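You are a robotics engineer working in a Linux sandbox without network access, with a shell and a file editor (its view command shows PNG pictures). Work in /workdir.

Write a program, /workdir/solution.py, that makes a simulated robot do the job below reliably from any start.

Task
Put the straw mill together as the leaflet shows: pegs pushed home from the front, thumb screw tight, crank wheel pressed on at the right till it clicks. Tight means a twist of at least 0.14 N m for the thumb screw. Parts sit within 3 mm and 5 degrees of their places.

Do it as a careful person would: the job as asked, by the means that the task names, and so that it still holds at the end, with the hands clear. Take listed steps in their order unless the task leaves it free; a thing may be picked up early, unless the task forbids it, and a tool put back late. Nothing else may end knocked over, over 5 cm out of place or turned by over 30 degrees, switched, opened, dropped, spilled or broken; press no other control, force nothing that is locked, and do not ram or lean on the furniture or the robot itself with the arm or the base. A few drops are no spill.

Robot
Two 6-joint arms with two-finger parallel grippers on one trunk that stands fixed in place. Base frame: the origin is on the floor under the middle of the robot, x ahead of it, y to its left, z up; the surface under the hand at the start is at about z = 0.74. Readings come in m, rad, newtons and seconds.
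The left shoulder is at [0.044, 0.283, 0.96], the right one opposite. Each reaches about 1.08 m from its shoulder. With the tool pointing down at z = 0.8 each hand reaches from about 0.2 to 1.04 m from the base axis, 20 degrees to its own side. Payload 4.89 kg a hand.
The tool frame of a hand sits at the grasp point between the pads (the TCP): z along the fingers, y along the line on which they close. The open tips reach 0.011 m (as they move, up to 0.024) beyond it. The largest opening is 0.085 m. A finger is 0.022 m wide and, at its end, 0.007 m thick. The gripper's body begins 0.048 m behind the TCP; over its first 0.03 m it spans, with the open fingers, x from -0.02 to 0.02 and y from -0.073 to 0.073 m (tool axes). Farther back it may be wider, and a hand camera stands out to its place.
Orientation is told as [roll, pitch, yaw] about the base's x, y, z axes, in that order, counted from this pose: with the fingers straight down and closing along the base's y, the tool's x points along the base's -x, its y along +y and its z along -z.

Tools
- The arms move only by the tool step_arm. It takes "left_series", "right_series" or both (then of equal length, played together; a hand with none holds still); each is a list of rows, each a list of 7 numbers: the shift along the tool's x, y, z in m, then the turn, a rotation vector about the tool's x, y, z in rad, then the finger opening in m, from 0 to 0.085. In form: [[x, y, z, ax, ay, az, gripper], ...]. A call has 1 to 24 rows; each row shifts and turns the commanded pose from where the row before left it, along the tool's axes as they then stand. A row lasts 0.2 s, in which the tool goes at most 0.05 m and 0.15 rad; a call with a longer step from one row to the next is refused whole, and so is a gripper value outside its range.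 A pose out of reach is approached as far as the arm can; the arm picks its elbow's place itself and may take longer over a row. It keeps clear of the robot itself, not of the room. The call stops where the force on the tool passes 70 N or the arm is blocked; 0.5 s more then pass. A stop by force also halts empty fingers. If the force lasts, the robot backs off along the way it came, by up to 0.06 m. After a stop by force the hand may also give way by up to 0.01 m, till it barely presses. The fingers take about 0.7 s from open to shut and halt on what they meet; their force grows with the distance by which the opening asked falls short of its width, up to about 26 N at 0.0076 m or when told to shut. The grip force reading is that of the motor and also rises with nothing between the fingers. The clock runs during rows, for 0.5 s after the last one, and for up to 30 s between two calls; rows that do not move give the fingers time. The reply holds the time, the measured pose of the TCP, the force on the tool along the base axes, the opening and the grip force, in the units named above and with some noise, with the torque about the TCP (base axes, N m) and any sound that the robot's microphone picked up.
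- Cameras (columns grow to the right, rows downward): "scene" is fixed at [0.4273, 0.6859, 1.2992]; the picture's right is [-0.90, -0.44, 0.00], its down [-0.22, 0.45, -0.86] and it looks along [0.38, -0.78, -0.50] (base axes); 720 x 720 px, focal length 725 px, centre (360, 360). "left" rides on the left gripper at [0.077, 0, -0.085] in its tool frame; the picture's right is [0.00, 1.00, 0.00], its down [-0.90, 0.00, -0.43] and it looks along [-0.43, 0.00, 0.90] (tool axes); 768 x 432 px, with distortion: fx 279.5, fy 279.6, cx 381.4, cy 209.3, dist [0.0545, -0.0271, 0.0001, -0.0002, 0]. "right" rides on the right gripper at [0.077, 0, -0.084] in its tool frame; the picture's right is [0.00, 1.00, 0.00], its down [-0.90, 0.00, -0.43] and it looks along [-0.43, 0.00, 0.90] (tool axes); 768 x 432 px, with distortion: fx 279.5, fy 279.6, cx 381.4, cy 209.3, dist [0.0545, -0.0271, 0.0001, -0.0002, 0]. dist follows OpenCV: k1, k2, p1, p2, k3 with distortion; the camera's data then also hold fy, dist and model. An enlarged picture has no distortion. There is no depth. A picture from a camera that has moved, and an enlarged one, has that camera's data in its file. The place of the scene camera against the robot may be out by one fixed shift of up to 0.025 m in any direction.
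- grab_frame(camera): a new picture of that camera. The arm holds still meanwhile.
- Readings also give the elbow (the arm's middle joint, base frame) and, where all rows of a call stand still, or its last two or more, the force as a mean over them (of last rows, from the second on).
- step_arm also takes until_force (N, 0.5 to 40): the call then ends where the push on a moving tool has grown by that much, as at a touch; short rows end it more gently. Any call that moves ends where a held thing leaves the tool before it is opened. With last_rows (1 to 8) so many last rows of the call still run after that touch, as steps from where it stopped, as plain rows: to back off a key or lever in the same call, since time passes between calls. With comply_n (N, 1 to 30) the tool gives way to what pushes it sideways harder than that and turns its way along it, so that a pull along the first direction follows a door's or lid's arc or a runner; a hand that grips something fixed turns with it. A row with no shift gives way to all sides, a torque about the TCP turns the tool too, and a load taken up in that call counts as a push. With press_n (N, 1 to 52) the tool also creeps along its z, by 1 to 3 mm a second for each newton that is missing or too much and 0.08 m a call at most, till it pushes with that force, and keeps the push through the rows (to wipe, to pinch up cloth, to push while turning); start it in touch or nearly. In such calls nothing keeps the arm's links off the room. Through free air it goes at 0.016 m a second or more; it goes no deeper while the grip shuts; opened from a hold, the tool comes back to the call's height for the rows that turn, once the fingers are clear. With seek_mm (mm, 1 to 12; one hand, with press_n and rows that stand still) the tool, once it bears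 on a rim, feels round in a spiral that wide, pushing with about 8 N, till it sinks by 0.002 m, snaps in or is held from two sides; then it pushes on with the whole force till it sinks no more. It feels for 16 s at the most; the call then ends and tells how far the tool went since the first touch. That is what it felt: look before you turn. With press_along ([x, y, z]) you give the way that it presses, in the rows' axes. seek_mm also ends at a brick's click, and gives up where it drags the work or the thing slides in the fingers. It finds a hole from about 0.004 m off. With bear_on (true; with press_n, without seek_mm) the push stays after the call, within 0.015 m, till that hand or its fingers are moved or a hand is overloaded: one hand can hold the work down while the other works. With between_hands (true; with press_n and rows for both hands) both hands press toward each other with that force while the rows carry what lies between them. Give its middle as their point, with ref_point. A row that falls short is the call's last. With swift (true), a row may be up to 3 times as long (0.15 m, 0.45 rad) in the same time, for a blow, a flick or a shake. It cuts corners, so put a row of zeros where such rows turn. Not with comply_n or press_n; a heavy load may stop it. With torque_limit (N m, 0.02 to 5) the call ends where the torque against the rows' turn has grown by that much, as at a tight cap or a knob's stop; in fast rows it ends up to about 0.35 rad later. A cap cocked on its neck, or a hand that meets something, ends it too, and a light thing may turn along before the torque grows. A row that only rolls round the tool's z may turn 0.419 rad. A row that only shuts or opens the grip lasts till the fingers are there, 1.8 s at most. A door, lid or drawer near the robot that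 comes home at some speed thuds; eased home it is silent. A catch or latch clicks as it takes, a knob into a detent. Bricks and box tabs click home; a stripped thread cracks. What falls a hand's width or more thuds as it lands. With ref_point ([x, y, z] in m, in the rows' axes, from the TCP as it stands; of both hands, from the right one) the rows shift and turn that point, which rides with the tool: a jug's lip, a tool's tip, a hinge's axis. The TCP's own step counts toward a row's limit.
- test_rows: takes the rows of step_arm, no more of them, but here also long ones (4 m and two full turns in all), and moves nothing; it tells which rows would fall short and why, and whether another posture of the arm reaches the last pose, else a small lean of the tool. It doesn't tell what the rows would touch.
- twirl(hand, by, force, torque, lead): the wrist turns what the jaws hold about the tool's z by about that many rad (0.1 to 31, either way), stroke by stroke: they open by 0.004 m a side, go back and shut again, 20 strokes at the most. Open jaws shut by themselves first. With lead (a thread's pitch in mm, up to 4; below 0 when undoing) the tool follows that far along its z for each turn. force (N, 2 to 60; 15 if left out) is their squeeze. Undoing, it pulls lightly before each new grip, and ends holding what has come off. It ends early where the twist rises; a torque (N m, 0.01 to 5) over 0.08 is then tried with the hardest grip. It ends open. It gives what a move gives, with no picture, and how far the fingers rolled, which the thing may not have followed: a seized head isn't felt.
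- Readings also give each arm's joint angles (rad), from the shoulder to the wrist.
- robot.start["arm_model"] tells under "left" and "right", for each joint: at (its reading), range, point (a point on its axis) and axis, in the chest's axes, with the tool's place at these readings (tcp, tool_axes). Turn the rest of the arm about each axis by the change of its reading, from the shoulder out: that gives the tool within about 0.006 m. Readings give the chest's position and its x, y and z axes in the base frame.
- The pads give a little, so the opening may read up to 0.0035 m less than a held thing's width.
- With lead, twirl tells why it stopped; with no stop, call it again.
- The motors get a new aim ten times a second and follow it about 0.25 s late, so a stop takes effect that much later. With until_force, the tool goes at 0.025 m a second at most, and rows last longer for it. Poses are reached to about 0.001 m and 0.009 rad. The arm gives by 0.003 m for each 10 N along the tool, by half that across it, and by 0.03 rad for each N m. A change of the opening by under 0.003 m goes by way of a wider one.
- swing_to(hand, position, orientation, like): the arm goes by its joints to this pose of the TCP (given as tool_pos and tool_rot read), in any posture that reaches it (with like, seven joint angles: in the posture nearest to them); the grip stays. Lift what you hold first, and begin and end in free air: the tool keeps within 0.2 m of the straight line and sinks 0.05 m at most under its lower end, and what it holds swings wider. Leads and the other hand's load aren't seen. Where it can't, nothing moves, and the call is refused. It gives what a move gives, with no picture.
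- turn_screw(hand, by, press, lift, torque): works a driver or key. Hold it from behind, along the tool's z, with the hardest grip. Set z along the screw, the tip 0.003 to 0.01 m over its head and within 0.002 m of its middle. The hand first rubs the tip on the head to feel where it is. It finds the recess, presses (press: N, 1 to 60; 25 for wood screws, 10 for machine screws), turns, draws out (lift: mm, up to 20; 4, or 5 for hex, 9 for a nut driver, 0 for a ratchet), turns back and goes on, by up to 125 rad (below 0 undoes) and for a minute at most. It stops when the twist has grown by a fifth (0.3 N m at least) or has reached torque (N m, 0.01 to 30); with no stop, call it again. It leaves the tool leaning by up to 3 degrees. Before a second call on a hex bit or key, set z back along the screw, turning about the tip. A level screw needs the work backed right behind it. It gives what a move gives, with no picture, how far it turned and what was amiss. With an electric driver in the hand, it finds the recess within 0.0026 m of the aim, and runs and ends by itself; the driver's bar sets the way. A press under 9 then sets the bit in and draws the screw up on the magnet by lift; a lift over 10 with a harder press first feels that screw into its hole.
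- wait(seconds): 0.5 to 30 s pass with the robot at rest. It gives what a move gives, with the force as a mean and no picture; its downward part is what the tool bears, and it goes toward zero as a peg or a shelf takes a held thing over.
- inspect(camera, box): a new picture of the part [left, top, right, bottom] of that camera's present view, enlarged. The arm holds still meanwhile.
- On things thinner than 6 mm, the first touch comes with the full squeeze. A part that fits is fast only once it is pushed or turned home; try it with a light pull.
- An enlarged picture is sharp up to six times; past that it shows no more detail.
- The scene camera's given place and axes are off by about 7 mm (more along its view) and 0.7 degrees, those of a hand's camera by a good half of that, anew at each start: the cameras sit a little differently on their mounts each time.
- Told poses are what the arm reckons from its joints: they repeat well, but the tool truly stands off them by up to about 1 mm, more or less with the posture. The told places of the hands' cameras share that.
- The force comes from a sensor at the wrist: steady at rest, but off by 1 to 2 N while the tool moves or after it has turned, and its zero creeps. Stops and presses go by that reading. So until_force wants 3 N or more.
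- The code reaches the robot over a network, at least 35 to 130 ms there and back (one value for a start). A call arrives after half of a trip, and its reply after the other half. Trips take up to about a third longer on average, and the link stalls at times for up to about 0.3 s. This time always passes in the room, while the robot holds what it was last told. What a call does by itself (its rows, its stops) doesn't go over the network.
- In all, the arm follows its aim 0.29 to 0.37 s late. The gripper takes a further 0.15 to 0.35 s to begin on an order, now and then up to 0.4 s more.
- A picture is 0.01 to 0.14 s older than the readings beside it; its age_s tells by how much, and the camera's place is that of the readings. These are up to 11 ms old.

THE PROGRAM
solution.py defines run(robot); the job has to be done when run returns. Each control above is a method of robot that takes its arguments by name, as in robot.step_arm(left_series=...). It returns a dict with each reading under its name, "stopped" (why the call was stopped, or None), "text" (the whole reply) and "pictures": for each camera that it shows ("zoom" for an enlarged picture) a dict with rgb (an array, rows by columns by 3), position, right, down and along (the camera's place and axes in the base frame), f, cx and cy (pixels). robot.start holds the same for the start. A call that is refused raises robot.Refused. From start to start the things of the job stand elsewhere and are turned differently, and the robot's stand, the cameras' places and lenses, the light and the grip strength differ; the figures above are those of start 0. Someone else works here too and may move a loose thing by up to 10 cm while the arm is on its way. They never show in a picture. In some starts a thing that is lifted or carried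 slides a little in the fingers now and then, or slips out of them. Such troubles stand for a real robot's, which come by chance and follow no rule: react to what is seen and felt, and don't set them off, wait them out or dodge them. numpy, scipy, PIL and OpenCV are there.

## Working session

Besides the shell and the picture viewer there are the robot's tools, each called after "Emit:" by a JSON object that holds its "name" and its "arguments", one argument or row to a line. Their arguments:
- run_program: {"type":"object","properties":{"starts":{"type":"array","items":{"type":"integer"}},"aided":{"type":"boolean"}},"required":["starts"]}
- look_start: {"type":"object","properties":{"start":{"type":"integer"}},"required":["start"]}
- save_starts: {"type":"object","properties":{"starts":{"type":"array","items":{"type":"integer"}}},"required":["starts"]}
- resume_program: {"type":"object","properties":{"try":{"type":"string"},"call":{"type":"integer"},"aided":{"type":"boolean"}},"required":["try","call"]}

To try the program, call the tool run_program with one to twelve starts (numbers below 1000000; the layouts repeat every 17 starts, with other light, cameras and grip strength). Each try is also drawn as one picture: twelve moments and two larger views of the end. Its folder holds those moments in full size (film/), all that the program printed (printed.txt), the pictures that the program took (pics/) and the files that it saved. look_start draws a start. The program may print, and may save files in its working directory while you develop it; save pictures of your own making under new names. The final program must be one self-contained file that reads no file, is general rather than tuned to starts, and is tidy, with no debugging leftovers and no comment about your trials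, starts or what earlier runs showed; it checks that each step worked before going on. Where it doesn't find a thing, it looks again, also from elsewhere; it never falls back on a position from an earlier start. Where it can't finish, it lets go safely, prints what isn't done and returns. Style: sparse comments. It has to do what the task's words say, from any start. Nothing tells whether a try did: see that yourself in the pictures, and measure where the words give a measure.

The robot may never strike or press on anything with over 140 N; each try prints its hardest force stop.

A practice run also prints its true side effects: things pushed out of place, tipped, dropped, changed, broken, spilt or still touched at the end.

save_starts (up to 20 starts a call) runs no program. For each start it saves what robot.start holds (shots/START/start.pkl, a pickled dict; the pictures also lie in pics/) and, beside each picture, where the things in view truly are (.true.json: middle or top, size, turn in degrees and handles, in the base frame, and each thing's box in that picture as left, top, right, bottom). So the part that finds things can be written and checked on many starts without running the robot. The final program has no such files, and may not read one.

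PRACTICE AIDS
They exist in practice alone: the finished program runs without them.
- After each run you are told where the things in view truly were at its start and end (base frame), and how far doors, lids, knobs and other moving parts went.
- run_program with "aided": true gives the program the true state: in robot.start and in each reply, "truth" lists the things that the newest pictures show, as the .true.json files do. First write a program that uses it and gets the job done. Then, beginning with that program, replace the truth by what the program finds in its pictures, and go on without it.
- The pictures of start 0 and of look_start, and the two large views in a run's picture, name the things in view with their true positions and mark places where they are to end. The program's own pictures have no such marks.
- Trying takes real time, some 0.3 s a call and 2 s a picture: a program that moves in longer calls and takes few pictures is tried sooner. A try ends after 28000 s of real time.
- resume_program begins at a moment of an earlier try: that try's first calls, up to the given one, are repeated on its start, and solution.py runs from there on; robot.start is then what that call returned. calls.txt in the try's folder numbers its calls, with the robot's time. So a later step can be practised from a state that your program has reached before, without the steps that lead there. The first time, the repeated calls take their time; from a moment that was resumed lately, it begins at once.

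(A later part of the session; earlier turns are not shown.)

View /workdir/views/a.png

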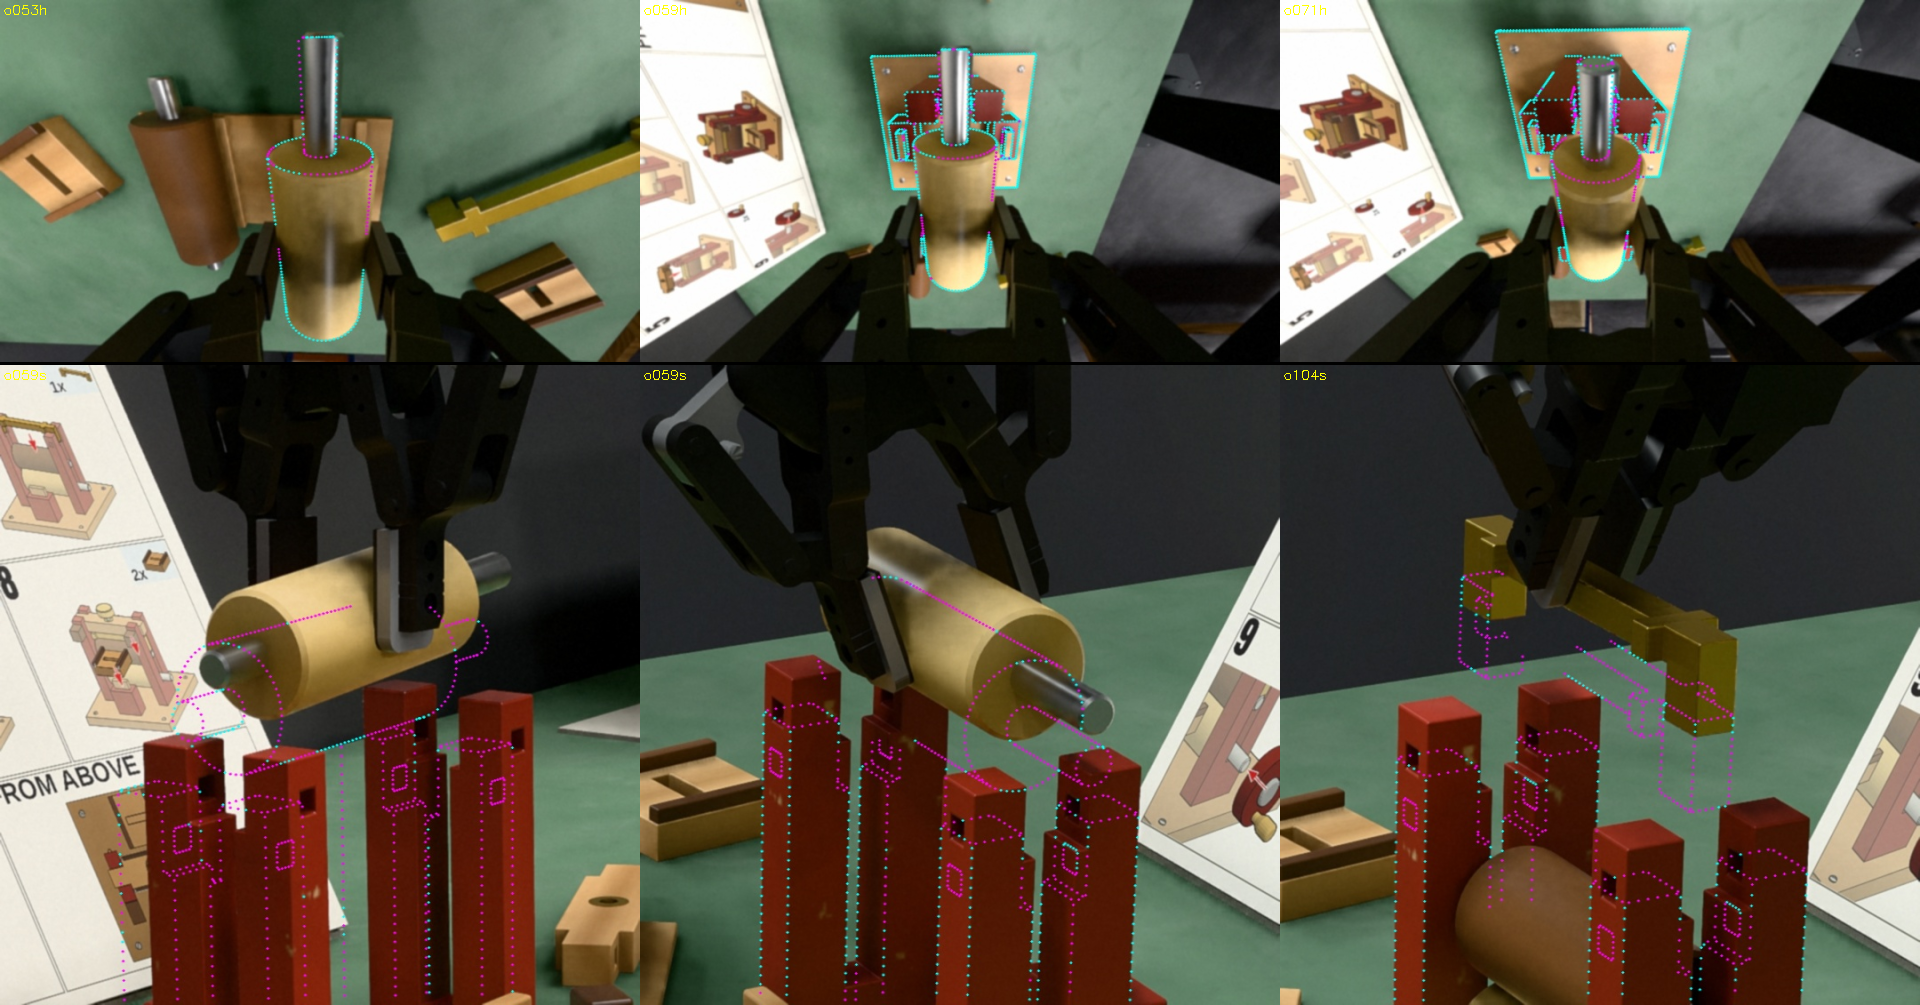

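```bash
cd /workdir && ls . src dev runs && cat mk.sh && wc -l src/*.py && cat src/a_geom.py src/b_models.py
```

```text
.:
dev
mk.sh
pics
runs
shots
solution.py
src
start0
views

dev:
_all.py
c1.py
col.pkl
f1.py
f2.py
g1.py
lib.py
m1.py
m2.py
mills.pkl
mont.py
o1.txt
o2.txt
p1.py
p2.py
p3.py
rough.py
s1.py
s2.py
s3.py
s4.py
t.py
t2.py
t3.py

runs:
002_start9
004_start2
005_start0
006_start4
007_start17
007_start2
007_start3
007_start5
007_start6
007_start9
008_start3
008_start9
009_start1
009_start11
009_start15
009_start16
009_start2
009_start4
009_start6
009_start8
010_start5
010_start8

src:
a_geom.py
b_models.py
c_fit.py
d_find.py
e_arm.py
f_paths.py
g_plan.py
h_bench.py
k_job.py
p0.py
probe1.py
probe2.py
probe3.py
probe4.py
probe5.py
y_dev.py
#!/bin/bash
# mk.sh main [checkpoint.pkl]
cd /workdir; cat src/[a-m]_*.py src/y_dev.py > solution.py
[ -n "$2" ] && python -c "import base64,zlib,sys;print('BLOB =',base64.b64encode(zlib.compress(open('$2','rb').read())))" >> solution.py || echo "BLOB = None" >> solution.py
cat src/$1.py >> solution.py; python -c "import solution"
  201 src/a_geom.py
  108 src/b_models.py
  179 src/c_fit.py
  102 src/d_find.py
  192 src/e_arm.py
   98 src/f_paths.py
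  166 src/g_plan.py
  250 src/h_bench.py
  114 src/k_job.py
   82 src/p0.py
   40 src/probe1.py
   41 src/probe2.py
   14 src/probe3.py
   10 src/probe4.py
   13 src/probe5.py
   51 src/y_dev.py
 1661 total
"""Assembles the straw mill: models are fitted to the camera pictures, and each part is set in under force control."""
import collections
import functools
import itertools

import cv2
import numpy as np
from scipy import ndimage
from scipy.spatial import cKDTree
from scipy.spatial.transform import Rotation, Slerp

MM = 0.001
X, Y, Z = np.eye(3)
DOWN = np.diag([-1.0, 1.0, -1.0])
TABLE = 0.74
OPEN = 0.085


# ---------------------------------------------------------------- geometry

def rot(v):
    return cv2.Rodrigues(np.asarray(v, float))[0]


def rotvec(R):
    return Rotation.from_matrix(R[:3, :3]).as_rotvec()


def norm(v):
    return np.linalg.norm(v, axis=-1)


def unit(v):
    return v / np.maximum(norm(v), 1e-12)[..., None]


def pose(p=(0, 0, 0), R=None):
    T = np.eye(4)
    T[:3, 3] = p
    if R is not None:
        T[:3, :3] = R
    return T


def turn(v):
    return pose(R=rot(v))


def turned(axis, degrees):
    return [turn(axis * np.radians(d)) for d in degrees]


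def inv(T):
    return pose(-T[:3, :3].T @ T[:3, 3], T[:3, :3].T)


def apply(T, P):
    return np.asarray(P) @ T[:3, :3].T + T[:3, 3]


def spread(a, b, pitch):
    n = max(1, int(round(norm(b - a) / pitch)))
    return a + (b - a) * ((np.arange(n) + 0.5) / n)[:, None]


def edge_rows(points, tangents, n1=(0, 0, 0), n2=(0, 0, 0), fillet=0.0):
    """Edge samples as rows of point, tangent, the two face normals and the fillet's radius."""
    columns = [np.broadcast_to(c, points.shape) for c in (points, tangents, n1, n2)]
    return np.hstack(columns + [np.full((len(points), 1), fillet)])


class Box:
    def __init__(self, xs, ys, zs, colour, fillet=0.0):
        self.lo, self.hi = np.sort([xs, ys, zs]).T * MM
        self.colour, self.fillet = colour, fillet * MM
        self.normals = np.vstack([np.eye(3), -np.eye(3)])
        self.offsets = np.r_[self.hi, -self.lo]
        self.corners = np.array(list(itertools.product(*zip(self.lo, self.hi))))

    def edges(self, pitch):
        middle = (self.lo + self.hi) / 2
        for a, b in itertools.combinations(self.corners, 2):
            if np.count_nonzero(a - b) == 1:
                n1, n2 = np.diag(np.sign(a - middle))[a == b]
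                yield edge_rows(spread(a, b, pitch), unit(b - a), n1, n2, self.fillet)

    def contours(self, eye, pitch):
        return []

    def skin(self, pitch):
        ticks = [np.linspace(a, b, int(np.ceil((b - a) / pitch)) + 1) for a, b in zip(self.lo, self.hi)]
        P = np.stack(np.meshgrid(*ticks), -1).reshape(-1, 3)
        return P[((P == self.lo) | (P == self.hi)).any(1)]


class Round:
    """A cylinder or a cone along one of the axes."""

    def __init__(self, axis, span, radii, colour, fillet=0.0, at=(0, 0, 0), rims=(0, 1)):
        self.axis, self.colour, self.fillet, self.rims = axis, colour, fillet * MM, rims
        self.ends = (np.array(at) + np.outer(span, axis)) * MM
        self.radii = np.broadcast_to(radii, 2) * MM
        self.slope = (self.radii[1] - self.radii[0]) / ((span[1] - span[0]) * MM)
        out = spokes(axis, 16)
        side = unit(out - self.slope * axis)
        self.corners = np.vstack([c + r * out for c, r in zip(self.ends, self.radii)])
        self.normals = np.vstack([side, -axis, axis])
        self.offsets = np.r_[(side * self.corners[:16]).sum(1) - 0.02 * self.radii.max(),
                             -self.ends[0] @ axis, self.ends[1] @ axis]

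    def edges(self, pitch):
        for k in self.rims:
            out = spokes(self.axis, max(8, int(2 * np.pi * self.radii[k] / pitch)))
            yield edge_rows(self.ends[k] + self.radii[k] * out, np.cross(self.axis, out),
                            out, (2 * k - 1) * self.axis, self.fillet)

    def contours(self, eye, pitch):
        along = (eye - self.ends[0]) @ self.axis
        across = eye - self.ends[0] - along * self.axis
        c = (self.radii[0] + self.slope * along) / max(norm(across), 1e-9)
        if abs(c) < 0.95:
            for s in (-1, 1):
                out = c * unit(across) + s * np.sqrt(1 - c * c) * np.cross(self.axis, unit(across))
                a, b = self.ends + np.outer(self.radii, out)
                yield edge_rows(spread(a, b, pitch), unit(b - a))

    def skin(self, pitch):
        (a, b), (ra, rb) = self.ends, self.radii
        rings = [(a + k * (b - a), ra + k * (rb - ra)) for k in np.linspace(0, 1, int(norm(b - a) / pitch) + 2)]
        rings += [(c, r) for c, full in ((a, ra), (b, rb)) for r in np.arange(0, full, pitch)]
        return np.vstack([c + r * spokes(self.axis, int(2 * np.pi * r / pitch) + 1) for c, r in rings])


def spokes(axis, n):
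    a = np.arange(n) * 2 * np.pi / n
    return np.outer(np.cos(a), np.roll(axis, 1)) + np.outer(np.sin(a), np.roll(axis, 2))


def ring(centre, axis, radius):
    out = spokes(axis, int(4 * radius))
    return edge_rows((np.array(centre) + radius * out) * MM, np.cross(axis, out))


def window(centre, u, v):
    c = [(np.array(centre) + i * u + j * v) * MM for i, j in ((-1, -1), (1, -1), (1, 1), (-1, 1))]
    return np.vstack([edge_rows(spread(a, b, 1.5 * MM), unit(b - a)) for a, b in zip(c, c[1:] + c[:1])])


class Shape:
    """A union of convex solids, with marks (the rims of holes) on its faces."""

    def __init__(self, solids, marks=(), pitch=2.0):
        self.solids, self.marks, self.pitch = solids, marks, pitch * MM
        self.corners = np.vstack([s.corners for s in solids])
        self.lo, self.hi = self.corners.min(0), self.corners.max(0)
        self.middle = (self.lo + self.hi) / 2
        self.radius = norm(self.corners - self.middle).max()

    def skin(self):
        P = np.vstack([s.skin(max(self.pitch, 3 * MM)) for s in self.solids])
        return P[self.distance(P) > -0.2 * MM]

    def edges(self):
        rows = np.vstack([e for s in self.solids for e in s.edges(self.pitch)])
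        P, a, b = rows[:, :3], rows[:, 6:9] * 0.3 * MM, rows[:, 9:12] * 0.3 * MM
        beside = (self.distance(P + a - b) < 0).astype(int) + (self.distance(P - a + b) < 0)
        opposite = self.distance(P + a + b) < 0
        rows[opposite, 12] = 0
        return np.vstack([rows[beside == opposite], *self.marks])

    def distance(self, P):
        return np.min([(s.normals @ P.T - s.offsets[:, None]).max(0) for s in self.solids], axis=0)

    def cast(self, origin, rays, grow=0.0):
        """For each solid, the multiple of each ray at which it enters the solid, or infinity."""
        hits = []
        for s in self.solids:
            rate = rays @ s.normals.T
            rate[np.abs(rate) < 1e-12] = 1e-12
            t = (s.offsets + grow - origin @ s.normals.T) / rate
            enter = np.where(rate < 0, t, 0).max(-1)
            leave = np.where(rate > 0, t, np.inf).min(-1)
            hits.append(np.where((enter > 0) & (enter < leave), enter, np.inf))
        return np.array(hits)

    def outline(self, eye):
        """Points and tangents of the edges as they appear from the eye."""
        rows = np.vstack([self.edges] + [c for s in self.solids for c in s.contours(eye, self.pitch)])
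        rows = rows[self.cast(eye, rows[:, :3] - eye, -0.1 * MM).min(0) > 1]
        P, D, n1, n2, r = np.split(rows, [3, 6, 9, 12], axis=1)
        sight = unit(eye - P)
        f1, f2 = (n1 * sight).sum(1), (n2 * sight).sum(1)
        graze = unit(np.cross(D, sight))
        graze *= np.sign((graze * (n1 + n2)).sum(1))[:, None]
        crease = (f1 > 0) & (f2 > 0)
        out = np.where(crease[:, None], unit(n1 + n2), graze)
        weight = np.where(crease & (r[:, 0] > 0), 0.3, 1.0)
        return P + r * (out - n1 - n2), D, weight


# ---------------------------------------------------------------- the kit, in mm
# The mill's axes: x to its right, y to its back, z up from the table.

def mirrored(xs, ys, zs, colour, fillet=0.0):
    def both(s):
        return {tuple(sorted(s)), tuple(sorted(-v for v in s))}
    return [Box(a, b, zs, colour, fillet) for a in sorted(both(xs)) for b in sorted(both(ys))]


def roller(colour, right_end):
    return Shape([Round(X, (-45, 45), 20, colour, 1.0), Round(X, (-64, -45), 6, 'steel', 0.8),
                  Round(X, (45, right_end), 6, 'steel', 0.8)])


SHAPES = {
    'mill': Shape(
        mirrored((-85, 85), (-90, 90), (0, 14), 'wood', 1.5)
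        + mirrored((46, 64), (10.7, 28), (14, 152.3), 'red', 0.8)
        + mirrored((46, 64), (6.6, 10.7), (14, 129), 'red', 0.8)
        + mirrored((46, 64), (-6.6, 6.6), (14, 45.3), 'red', 0.8)
        + mirrored((-22, 22), (42.1, 70.1), (14, 53.5), 'red', 1.5)
        + mirrored((-15, 15), (52.1, 60.1), (53.5, 67), 'wood', 1.5),
        [window((x, y, 138), 3.8 * X, 3.8 * Z) for x in (-55, 55) for y in (-28, -10.7, 10.7, 28)], pitch=3.0),
    'pale roller': roller('pale', 83),
    'dark roller': roller('dark', 64),
    'saddle': Shape(
        mirrored((-38.2, 38.2), (-5.5, 5.5), (15.5, 25.5), 'brass', 0.6)
        + mirrored((38.2, 45.2), (-11, 11), (15.5, 25.5), 'brass', 0.6)
        + mirrored((45.2, 47), (-5.5, 5.5), (15.5, 25.5), 'brass', 0.6)
        + mirrored((47, 63), (-5.9, 5.9), (0, 25.5), 'brass', 0.6)),
    'bridge': Shape(
        mirrored((-45.3, 45.3), (-16, 16), (0, 18), 'wood') + mirrored((45.3, 68), (-10, 10), (0, 18), 'wood'),
        [ring((0, 0, 18), Z, 8.5), ring((0, 0, 18), Z, 4.0), ring((0, 0, 0), Z, 4.0)]
        + [window((x, y, 9), 4.0 * X, 4.0 * Z) for x in (-55, 55) for y in (-10, 10)]),
    'peg': Shape(
        [Box((-9, 9), (-24, 0), (-9, 9), 'dark', 2.0), Round(Y, (0, 56), 3.0, 'wood', rims=(0,)),
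         Round(Y, (56, 60), (3.0, 1.1), 'wood', rims=(1,))], pitch=1.5),
    'screw': Shape(
        [Round(Z, (0, 32), 4, 'steel', 0.8), Round(Z, (32, 42.5), 15.7, 'brass', rims=(0,)),
         Round(Z, (42.5, 44), (15.7, 14.3), 'brass', rims=(1,))], pitch=1.5),
    'guide': Shape(
        mirrored((-27, 27), (-30, 30), (0, 14.7), 'wood') + mirrored((21.6, 27), (-30, 30), (14.7, 21), 'dark', 0.8),
        [window((0, 0, z), 15.4 * X, 4.4 * Y) for z in (0, 14.7)]),
    'wheel': Shape(
        [Round(Z, (0, 14), 28, 'red'), Round(Z, (14, 17), 11, 'steel', 1.0, rims=(1,)),
         Round(Z, (14, 20), 4.4, 'pale', at=(20, 0, 0), rims=(0,)),
         Round(Z, (20, 26), (4.4, 6.6), 'pale', at=(20, 0, 0), rims=()),
         Round(Z, (26, 40), (6.6, 7.1), 'pale', 2.5, at=(20, 0, 0), rims=(1,))]),
    'block': Shape(mirrored((-22, 22), (-22, 22), (0, 24), 'wood'), [window((0, 0, 24), 4.7 * X, 4.7 * Y)]),
    'cradle': Shape(mirrored((-40, 40), (-40, 40), (-25, -20), 'wood')
                    + mirrored((-40, 40), (13, 20), (-20, -15), 'wood')),
    'leaflet': Shape([Box((-210, 210), (41 * k, 41 * k + 41), (0, 2), 'white') for k in range(8)], pitch=8.0),
}


def resting(kind, *turns):
    """The part on the table in each of the given attitudes."""
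    return [pose(-apply(T, SHAPES[kind].corners)[:, 2].min() * Z) @ T for T in turns]


# How each thing can lie, the usual way first.
STANCES = {
    'pale roller': resting('pale roller', np.eye(4)),
    'dark roller': resting('dark roller', np.eye(4)),
    'saddle': resting('saddle', *turned(X, (0, 90, 180))),
    'bridge': resting('bridge', *turned(X, (0, 90, 180))),
    'peg': resting('peg', np.eye(4)),
    'screw': resting('screw', *turned(X, (0, 70, 180))),
    'guide': resting('guide', *turned(X, (0, 90, 180)), *turned(Y, [90])),
    'wheel': resting('wheel', *turned(Y, (0, 90, 153))),
    'block': resting('block', np.eye(4)),
}


def headings(kind, stance):
    """Turns about the vertical that make the thing look different, close enough for a search."""
    shape = SHAPES[kind]
    same = [np.abs(shape.distance(apply(inv(stance) @ h @ stance, shape.skin))).max() < MM
            for h in turned(Z, (10, 90, 180, 360))]
    return turned(Z, range(0, (10, 90, 180, 360)[same.index(True)], 10 if shape.radius > 0.043 else 15))


class Step:
    """A step of the leaflet: where a part sits, in which attitudes, and how it goes in."""

    def __init__(self, name, kind, seat, attitudes, way, depth, standoff=(0, 0, 20), shorts=(0,)):
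        self.name, self.kind, self.way, self.depth, self.shorts = name, kind, way, depth * MM, shorts
        self.goals = [pose(np.array(seat) * MM) @ A for A in attitudes]
        self.entry = -way * (self.depth + 5 * MM)
        self.standoff = self.entry + np.array(standoff) * MM


EITHER_WAY = turned(Z, (0, 180))
ROLLED = turned(X, range(-54, 55, 6))
STEPS = [
    Step('pale roller', 'pale roller', (0, 0, 51.3), ROLLED, -Z, 121, shorts=(0, 4)),
    Step('dark roller', 'dark roller', (0, 0, 91.3), [a @ b for a in EITHER_WAY for b in ROLLED], -Z, 81),
    Step('saddle', 'saddle', (0, 0, 97.3), EITHER_WAY, -Z, 55),
    Step('bridge', 'bridge', (0, 0, 129), EITHER_WAY, -Z, 23.3),
    Step('left peg', 'peg', (-55, -28, 138), turned(Y, range(0, 360, 90)), Y, 60, (0, -20, 15)),
    Step('right peg', 'peg', (55, -28, 138), turned(Y, range(0, 360, 90)), Y, 60, (0, -20, 15)),
    Step('thumb screw', 'screw', (0, 0, 145), turned(Z, range(0, 360, 30)), -Z, 2),
    Step('back guide', 'guide', (0, 56.1, 53.5), EITHER_WAY, -Z, 13.5, (0, 0, 8), (0, 4, 8)),
    Step('front guide', 'guide', (0, -56.1, 53.5), EITHER_WAY, -Z, 13.5, (0, -25, 15)),
    Step('crank wheel', 'wheel', (69, 0, 51.3), [A @ turn(Y * np.pi / 2) for A in turned(X, range(0, 360, 15))], -X, 14,
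         (1, 0, 20)),
]
```

```bash
cd /workdir && cat src/c_fit.py src/d_find.py
```

```text
# ---------------------------------------------------------------- fitting models to pictures

class Slack:
    """A small unknown shift and turn, with the spread that each component is expected to have."""

    def __init__(self, shift, angle):
        self.sigma = np.r_[np.broadcast_to(shift, 3), np.broadcast_to(angle, 3)] + 1e-7
        self.x = np.zeros(6)

    @property
    def T(self):
        return pose(self.x[:3], rot(self.x[3:]))


class Body:
    """A shape at a pose, which a fit may change about a pivot."""

    def __init__(self, kind, T, shape=None):
        self.kind, self.shape = kind, shape or SHAPES[kind]
        self.loosen(T, 0, 0)

    def loosen(self, T, shift, angle, pivot=None):
        self.pivot = pose(apply(T, self.shape.middle)) if pivot is None else pivot
        self.rest, self.slack = inv(self.pivot) @ T, Slack(shift, angle)
        return self

    @property
    def T(self):
        return self.pivot @ self.slack.T @ self.rest

    @property
    def middle(self):
        return apply(self.T, self.shape.middle)


class View:
    """An undistorted picture with its camera, and the parts of the robot that screen it."""

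    def __init__(self, picture, mount, screens=()):
        self.rgb = cv2.GaussianBlur(picture['rgb'].astype(np.float32), (0, 0), 0.8)
        self.f, self.centre = picture['f'], np.array([picture['cx'], picture['cy']]) - 0.5
        self.size = np.array(self.rgb.shape[1::-1])
        self.told = camera_pose(picture)
        self.mount, self.slack = mount, Slack(0.4 * MM, 0.0012)
        self.screens = list(screens)

    @property
    def T(self):
        return self.told @ self.mount.T @ self.slack.T

    def project(self, P):
        C = apply(inv(self.T), P)
        return self.f * C[..., :2] / np.maximum(C[..., 2:], 1e-3) + self.centre

    def holds(self, uv, margin=2):
        return ((uv > margin) & (uv < self.size - 1 - margin)).all(-1)

    def hidden(self, P, bodies, grow=0.5 * MM):
        eye, mask = self.T[:3, 3], np.zeros(len(P), bool)
        rays = unit(P - eye)
        for b in list(bodies) + self.screens:
            T = b.T
            near = norm(np.cross(rays, apply(T, b.shape.middle) - eye)) < b.shape.radius + grow
            if near.any():
                mask[near] |= b.shape.cast(apply(inv(T), eye), (P[near] - eye) @ T[:3, :3], grow).min(0) < 1
        return mask


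def camera_pose(picture):
    U, _, V = np.linalg.svd(np.array([picture['right'], picture['down'], picture['along']]).T)
    return pose(picture['position'], U @ V)


def sample(image, uv):
    uv = uv.astype(np.float32)
    return cv2.remap(image, uv[..., 0], uv[..., 1], cv2.INTER_LINEAR, borderMode=cv2.BORDER_REPLICATE)


class Trace:
    """The visible edges of a body in a view, and the picture's edges within a reach (in metres) of them."""
    PEAKS = 4

    def __init__(self, view, body, others, reach):
        self.view, self.body = view, body
        T = body.T
        P, D, weight = body.shape.outline(apply(inv(T), view.T[:3, 3]))
        W = apply(T, P)
        uv = view.project(W)
        along = (view.project(W + D @ T[:3, :3].T * 1e-4) - uv) / 1e-4
        scale = view.f / np.maximum(apply(inv(view.T), W)[:, 2], 1e-3)
        keep = view.holds(uv, 5) & (norm(along) > 0.25 * scale)
        keep[keep] = ~view.hidden(W[keep], [o for o in others if o is not body])
        self.P, self.uv, self.weight, self.scale = P[keep], uv[keep], weight[keep], scale[keep]
        if not keep.any():
            return
        along = unit(along[keep])
        self.normal = along[:, ::-1] * [1, -1]
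        n = int(np.clip(reach * np.median(self.scale), 4, 60)) + 2
        steps = np.arange(-n, n + 1.0)
        line = self.uv[:, None] + steps[None, :, None] * self.normal[:, None]
        colour = sum(sample(view.rgb, line + k * along[:, None]) for k in (-1.5, 0, 1.5)) / 3
        slope = (colour[:, 2:] - colour[:, :-2]) / 2
        level = cv2.blur(colour, (7, 1), borderType=cv2.BORDER_REPLICATE)[:, 1:-1] + 8
        bright = (slope * unit(level)).sum(-1)
        g = np.sqrt(bright ** 2 + 6 * np.maximum((slope ** 2).sum(-1) - bright ** 2, 0))
        a, b, c = g[:, :-2], g[:, 1:-1], g[:, 2:]
        strength = np.where((b > a) & (b >= c), b / (norm(level[:, 1:-1]) + 30), 0)
        place = steps[2:-2] + 0.5 * (a - c) / np.minimum(a - 2 * b + c, -1e-6)
        best = np.argsort(-strength, axis=1)[:, :self.PEAKS]
        self.found = np.take_along_axis(place, best, 1)
        self.strength = np.clip((np.take_along_axis(strength, best, 1) - 0.018) / 0.07, 0, 1.5)

    def best_shift(self, reach):
        """The shift, of up to so many pixels, that lays the outline on the strongest edges."""
        rgb, uv, normal = self.view.rgb, self.uv[::3], self.normal[::3]
        slopes = [g / (norm(rgb)[..., None] + 40) for g in np.gradient(rgb, axis=(1, 0))]
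        shifts = np.array(list(itertools.product(range(-reach, reach + 1), repeat=2)))
        across = sum(sample(g, uv + shifts[:, None]) * n[:, None] for g, n in zip(slopes, normal.T))
        return shifts[np.minimum(norm(across), 0.12).mean(1).argmax()]

    def match(self, blur):
        """Each sample's offset in pixels to its likeliest edge, the belief in it, and the sample's place."""
        W = apply(self.body.T, self.P)
        gap = self.found - ((self.view.project(W) - self.uv) * self.normal).sum(1)[:, None]
        width = np.maximum(blur * self.scale, 1.0)[:, None]
        belief = self.strength * np.exp(-0.5 * (gap / width) ** 2)
        best = belief.argmax(1)[:, None]
        return np.take_along_axis(gap, best, 1)[:, 0], np.minimum(belief.max(1), 1), W

    def equations(self, blur):
        gap, belief, W = self.match(blur)
        camera = self.view.T
        C = apply(inv(camera), W)
        g = np.c_[self.normal, -(self.normal * C[:, :2]).sum(1) / C[:, 2]] * (self.view.f / C[:, 2:])
        by_camera = -np.c_[g, np.cross(C, g)]
        pivot = self.body.pivot
        g = g @ camera[:3, :3].T @ pivot[:3, :3]
        by_body = np.c_[g, np.cross(apply(inv(pivot), W) - self.body.slack.x[:3], g)]
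        noise = np.hypot(1.0, max(blur, 0.4 * MM) * self.scale)
        terms = [(self.view.mount, by_camera), (self.view.slack, by_camera), (self.body.slack, by_body)]
        return terms, gap, belief * self.weight / noise ** 2


def trace_all(views, bodies, others, reach):
    everything = list(bodies) + [o for o in others if o not in bodies]
    traces = [Trace(v, b, everything, reach) for v in views for b in bodies]
    return [t for t in traces if len(t.P)]


def fit(views, bodies, slacks, others=(), blurs=(2.0, 1.0, 0.5, 0.25)):
    """Adjusts the given slacks until the bodies' edges lie on those of the pictures; blurs are in mm."""
    index = {id(s): 6 * i for i, s in enumerate(slacks)}
    prior = np.concatenate([s.sigma for s in slacks]) ** -2.0
    for blur in np.array(blurs) * MM:
        traces = trace_all(views, bodies, others, 3 * blur)
        for _ in range(6):
            H, b = np.diag(prior), -prior * np.concatenate([s.x for s in slacks])
            for t in traces:
                terms, gap, weight = t.equations(blur)
                terms = [(index[id(s)], J) for s, J in terms if id(s) in index]
                if terms:
                    k = np.concatenate([np.arange(i, i + 6) for i, _ in terms])
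                    J = np.hstack([J for _, J in terms])
                    H[np.ix_(k, k)] += J.T @ (J * weight[:, None])
                    b[k] += J.T @ (gap * weight)
            for s, step in zip(slacks, np.linalg.solve(H, b).reshape(-1, 6)):
                s.x = s.x + step


def support(views, body, others=(), blur=0.4):
    """The share of the body's visible edges that the pictures bear out, and the number of samples."""
    traces = trace_all(views, [body], others, 3 * blur * MM)
    if not traces:
        return 0.0, 0
    belief = np.concatenate([t.match(blur * MM)[1] for t in traces])
    weight = np.concatenate([t.weight for t in traces])
    return float(np.minimum(2 * belief, 1) @ weight / weight.sum()), len(weight)


# ---------------------------------------------------------------- finding things

COLOURS = ('green', 'red', 'dark', 'wood', 'pale', 'brass', 'white', 'steel')


def ramp(v, a, b):
    return np.clip((v - a) / (b - a), 0, 1)


def band(v, a, b, c, d):
    return np.minimum(ramp(v, a, b), ramp(v, d, c))


def colour_maps(rgb):
    """How well each pixel goes with each of COLOURS; the green table top sets white balance and brightness."""
    r, g, b = np.moveaxis(rgb, -1, 0)
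    table = (g > 1.08 * r) & (g > 1.03 * b) & (g > 45)
    ref = np.median(rgb[table], 0) if table.mean() > 0.03 else np.array([100, 130, 104])
    tint = np.clip(np.sqrt(1.03 * ref[0] / ref[2]), 0.9, 1.1)
    hsv = cv2.cvtColor((rgb * [1 / tint, 1, tint] / ref[1]).astype(np.float32), cv2.COLOR_RGB2HSV)
    h, s, v = np.moveaxis(hsv, -1, 0)
    h = (h + 60) % 360 - 60
    tinted = ramp(s, 0.08, 0.16) * ramp(v, 0.1, 0.2)
    green = band(h, 75, 95, 165, 185) * ramp(s, 0.06, 0.12) * ramp(v, 0.15, 0.3)
    return np.dstack([
        green,
        band(h, -30, -20, 13, 19) * ramp(s, 0.2, 0.35) * tinted,
        band(h, 0, 10, 34, 50) * ramp(v, 1.4, 1.05) * tinted,
        band(h, 20, 27, 44, 54) * ramp(v, 0.5, 0.95) * ramp(s, 0.9, 0.7) * tinted,
        band(h, 34, 41, 58, 68) * ramp(v, 0.8, 1.15) * ramp(s, 0.75, 0.55) * tinted,
        band(h, 36, 43, 68, 80) * ramp(s, 0.4, 0.65) * tinted,
        ramp(s, 0.22, 0.14) * ramp(v, 0.95, 1.2) * (1 - green),
        (1 - green) * ramp(s, 0.5, 0.25)]).astype(np.float32)


class Chart:
    """What several views say about the colour at each place of level planes above the table."""

    def __init__(self, views, lo, hi, cell, screens=()):
        self.views, self.cell, self.levels = views, cell, {}
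        ticks = [np.arange(a, b, cell) for a, b in zip(lo[:2], hi[:2])]
        self.grid = np.stack(np.meshgrid(*ticks, [TABLE], indexing='ij'), -1)[:, :, 0]
        self.maps = []
        for v in views:
            uv = np.stack(np.meshgrid(*(np.arange(1.5, n, 4) for n in v.size)), -1)
            rays = np.dstack([(uv - v.centre) / v.f, np.ones(uv.shape[:2])])
            clear = ~v.hidden(apply(v.T, 2 * rays.reshape(-1, 3)), screens, 2 * MM).reshape(uv.shape[:2])
            clear = cv2.resize(clear.astype(np.float32), tuple(map(int, v.size)))[..., None]
            self.maps.append(np.dstack([colour_maps(v.rgb) * clear, clear]))

    def level(self, height):
        """The mean of each colour over the views, and whether any view sees the table through the place."""
        key = int(round(height / (5 * MM)))
        if key not in self.levels:
            total, bare = 0, 0
            for v, maps in zip(self.views, self.maps):
                uv = v.project(self.grid + key * 5 * MM * Z)
                seen = sample(maps, uv) * v.holds(uv)[..., None]
                total, bare = total + seen, np.maximum(bare, seen[..., 0])
            self.levels[key] = np.moveaxis(total[..., :-1] / np.maximum(total[..., -1:], 1), -1, 0).copy(), bare
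        return self.levels[key]

    def bare(self, points):
        cells = np.round((points - self.grid[0, 0])[:, :2] / self.cell).astype(int)
        return self.level(5 * MM)[1][tuple(np.clip(cells, 0, np.array(self.grid.shape[:2]) - 1).T)]

    def score(self, shape, T):
        """For each place: how well the shape's top, and a margin round it, go with the colours there."""
        n = int((shape.radius + norm(shape.middle)) / self.cell) + 5
        ticks = np.arange(-n, n + 1) * self.cell
        starts = np.stack(np.meshgrid(ticks, ticks, [1.0], indexing='ij'), -1)[:, :, 0]
        hits = shape.cast(apply(inv(T), starts), np.broadcast_to(-T[2, :3], starts.shape))
        inside = np.isfinite(hits.min(0))
        away, nearest = ndimage.distance_transform_edt(~inside, return_indices=True)
        owner, margin = hits.argmin(0)[tuple(nearest)], (away > 1) & (away < 3.5)
        masks = {}
        for k in np.unique(owner):
            height = 5 * MM * round(np.mean(1 - hits[k][inside & (owner == k)]) / (5 * MM))
            key = height, COLOURS.index(shape.solids[k].colour)
            masks[key] = masks.get(key, False) | (owner == k)
        contrast = inside / inside.sum() - 0.5 * margin / margin.sum()
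        bare = np.maximum(self.level(0)[1], self.level(min(masks)[0])[1])
        total = correlate(bare, 0.5 * margin / margin.sum())
        for (height, colour), mask in masks.items():
            colours = self.level(height)[0]
            total += correlate(colours[colour], contrast * mask) - correlate(colours[0], 0.5 * inside * mask / inside.sum())
        return total / 1.5

    def search(self, kind, poses, count):
        """The best places for a shape in any of the given poses, as pairs of score and pose."""
        scores = np.array([self.score(SHAPES[kind], T) for T in poses])
        best, found = scores.max(0), []
        for _ in range(count):
            i, j = np.unravel_index(best.argmax(), best.shape)
            found.append((float(best[i, j]), pose(self.grid[i, j]) @ poses[scores[:, i, j].argmax()]))
            best[norm(self.grid - self.grid[i, j]) < 0.025] = -1
        return found


def correlate(image, kernel):
    return cv2.filter2D(image, -1, kernel.astype(np.float32), borderType=cv2.BORDER_CONSTANT)
```

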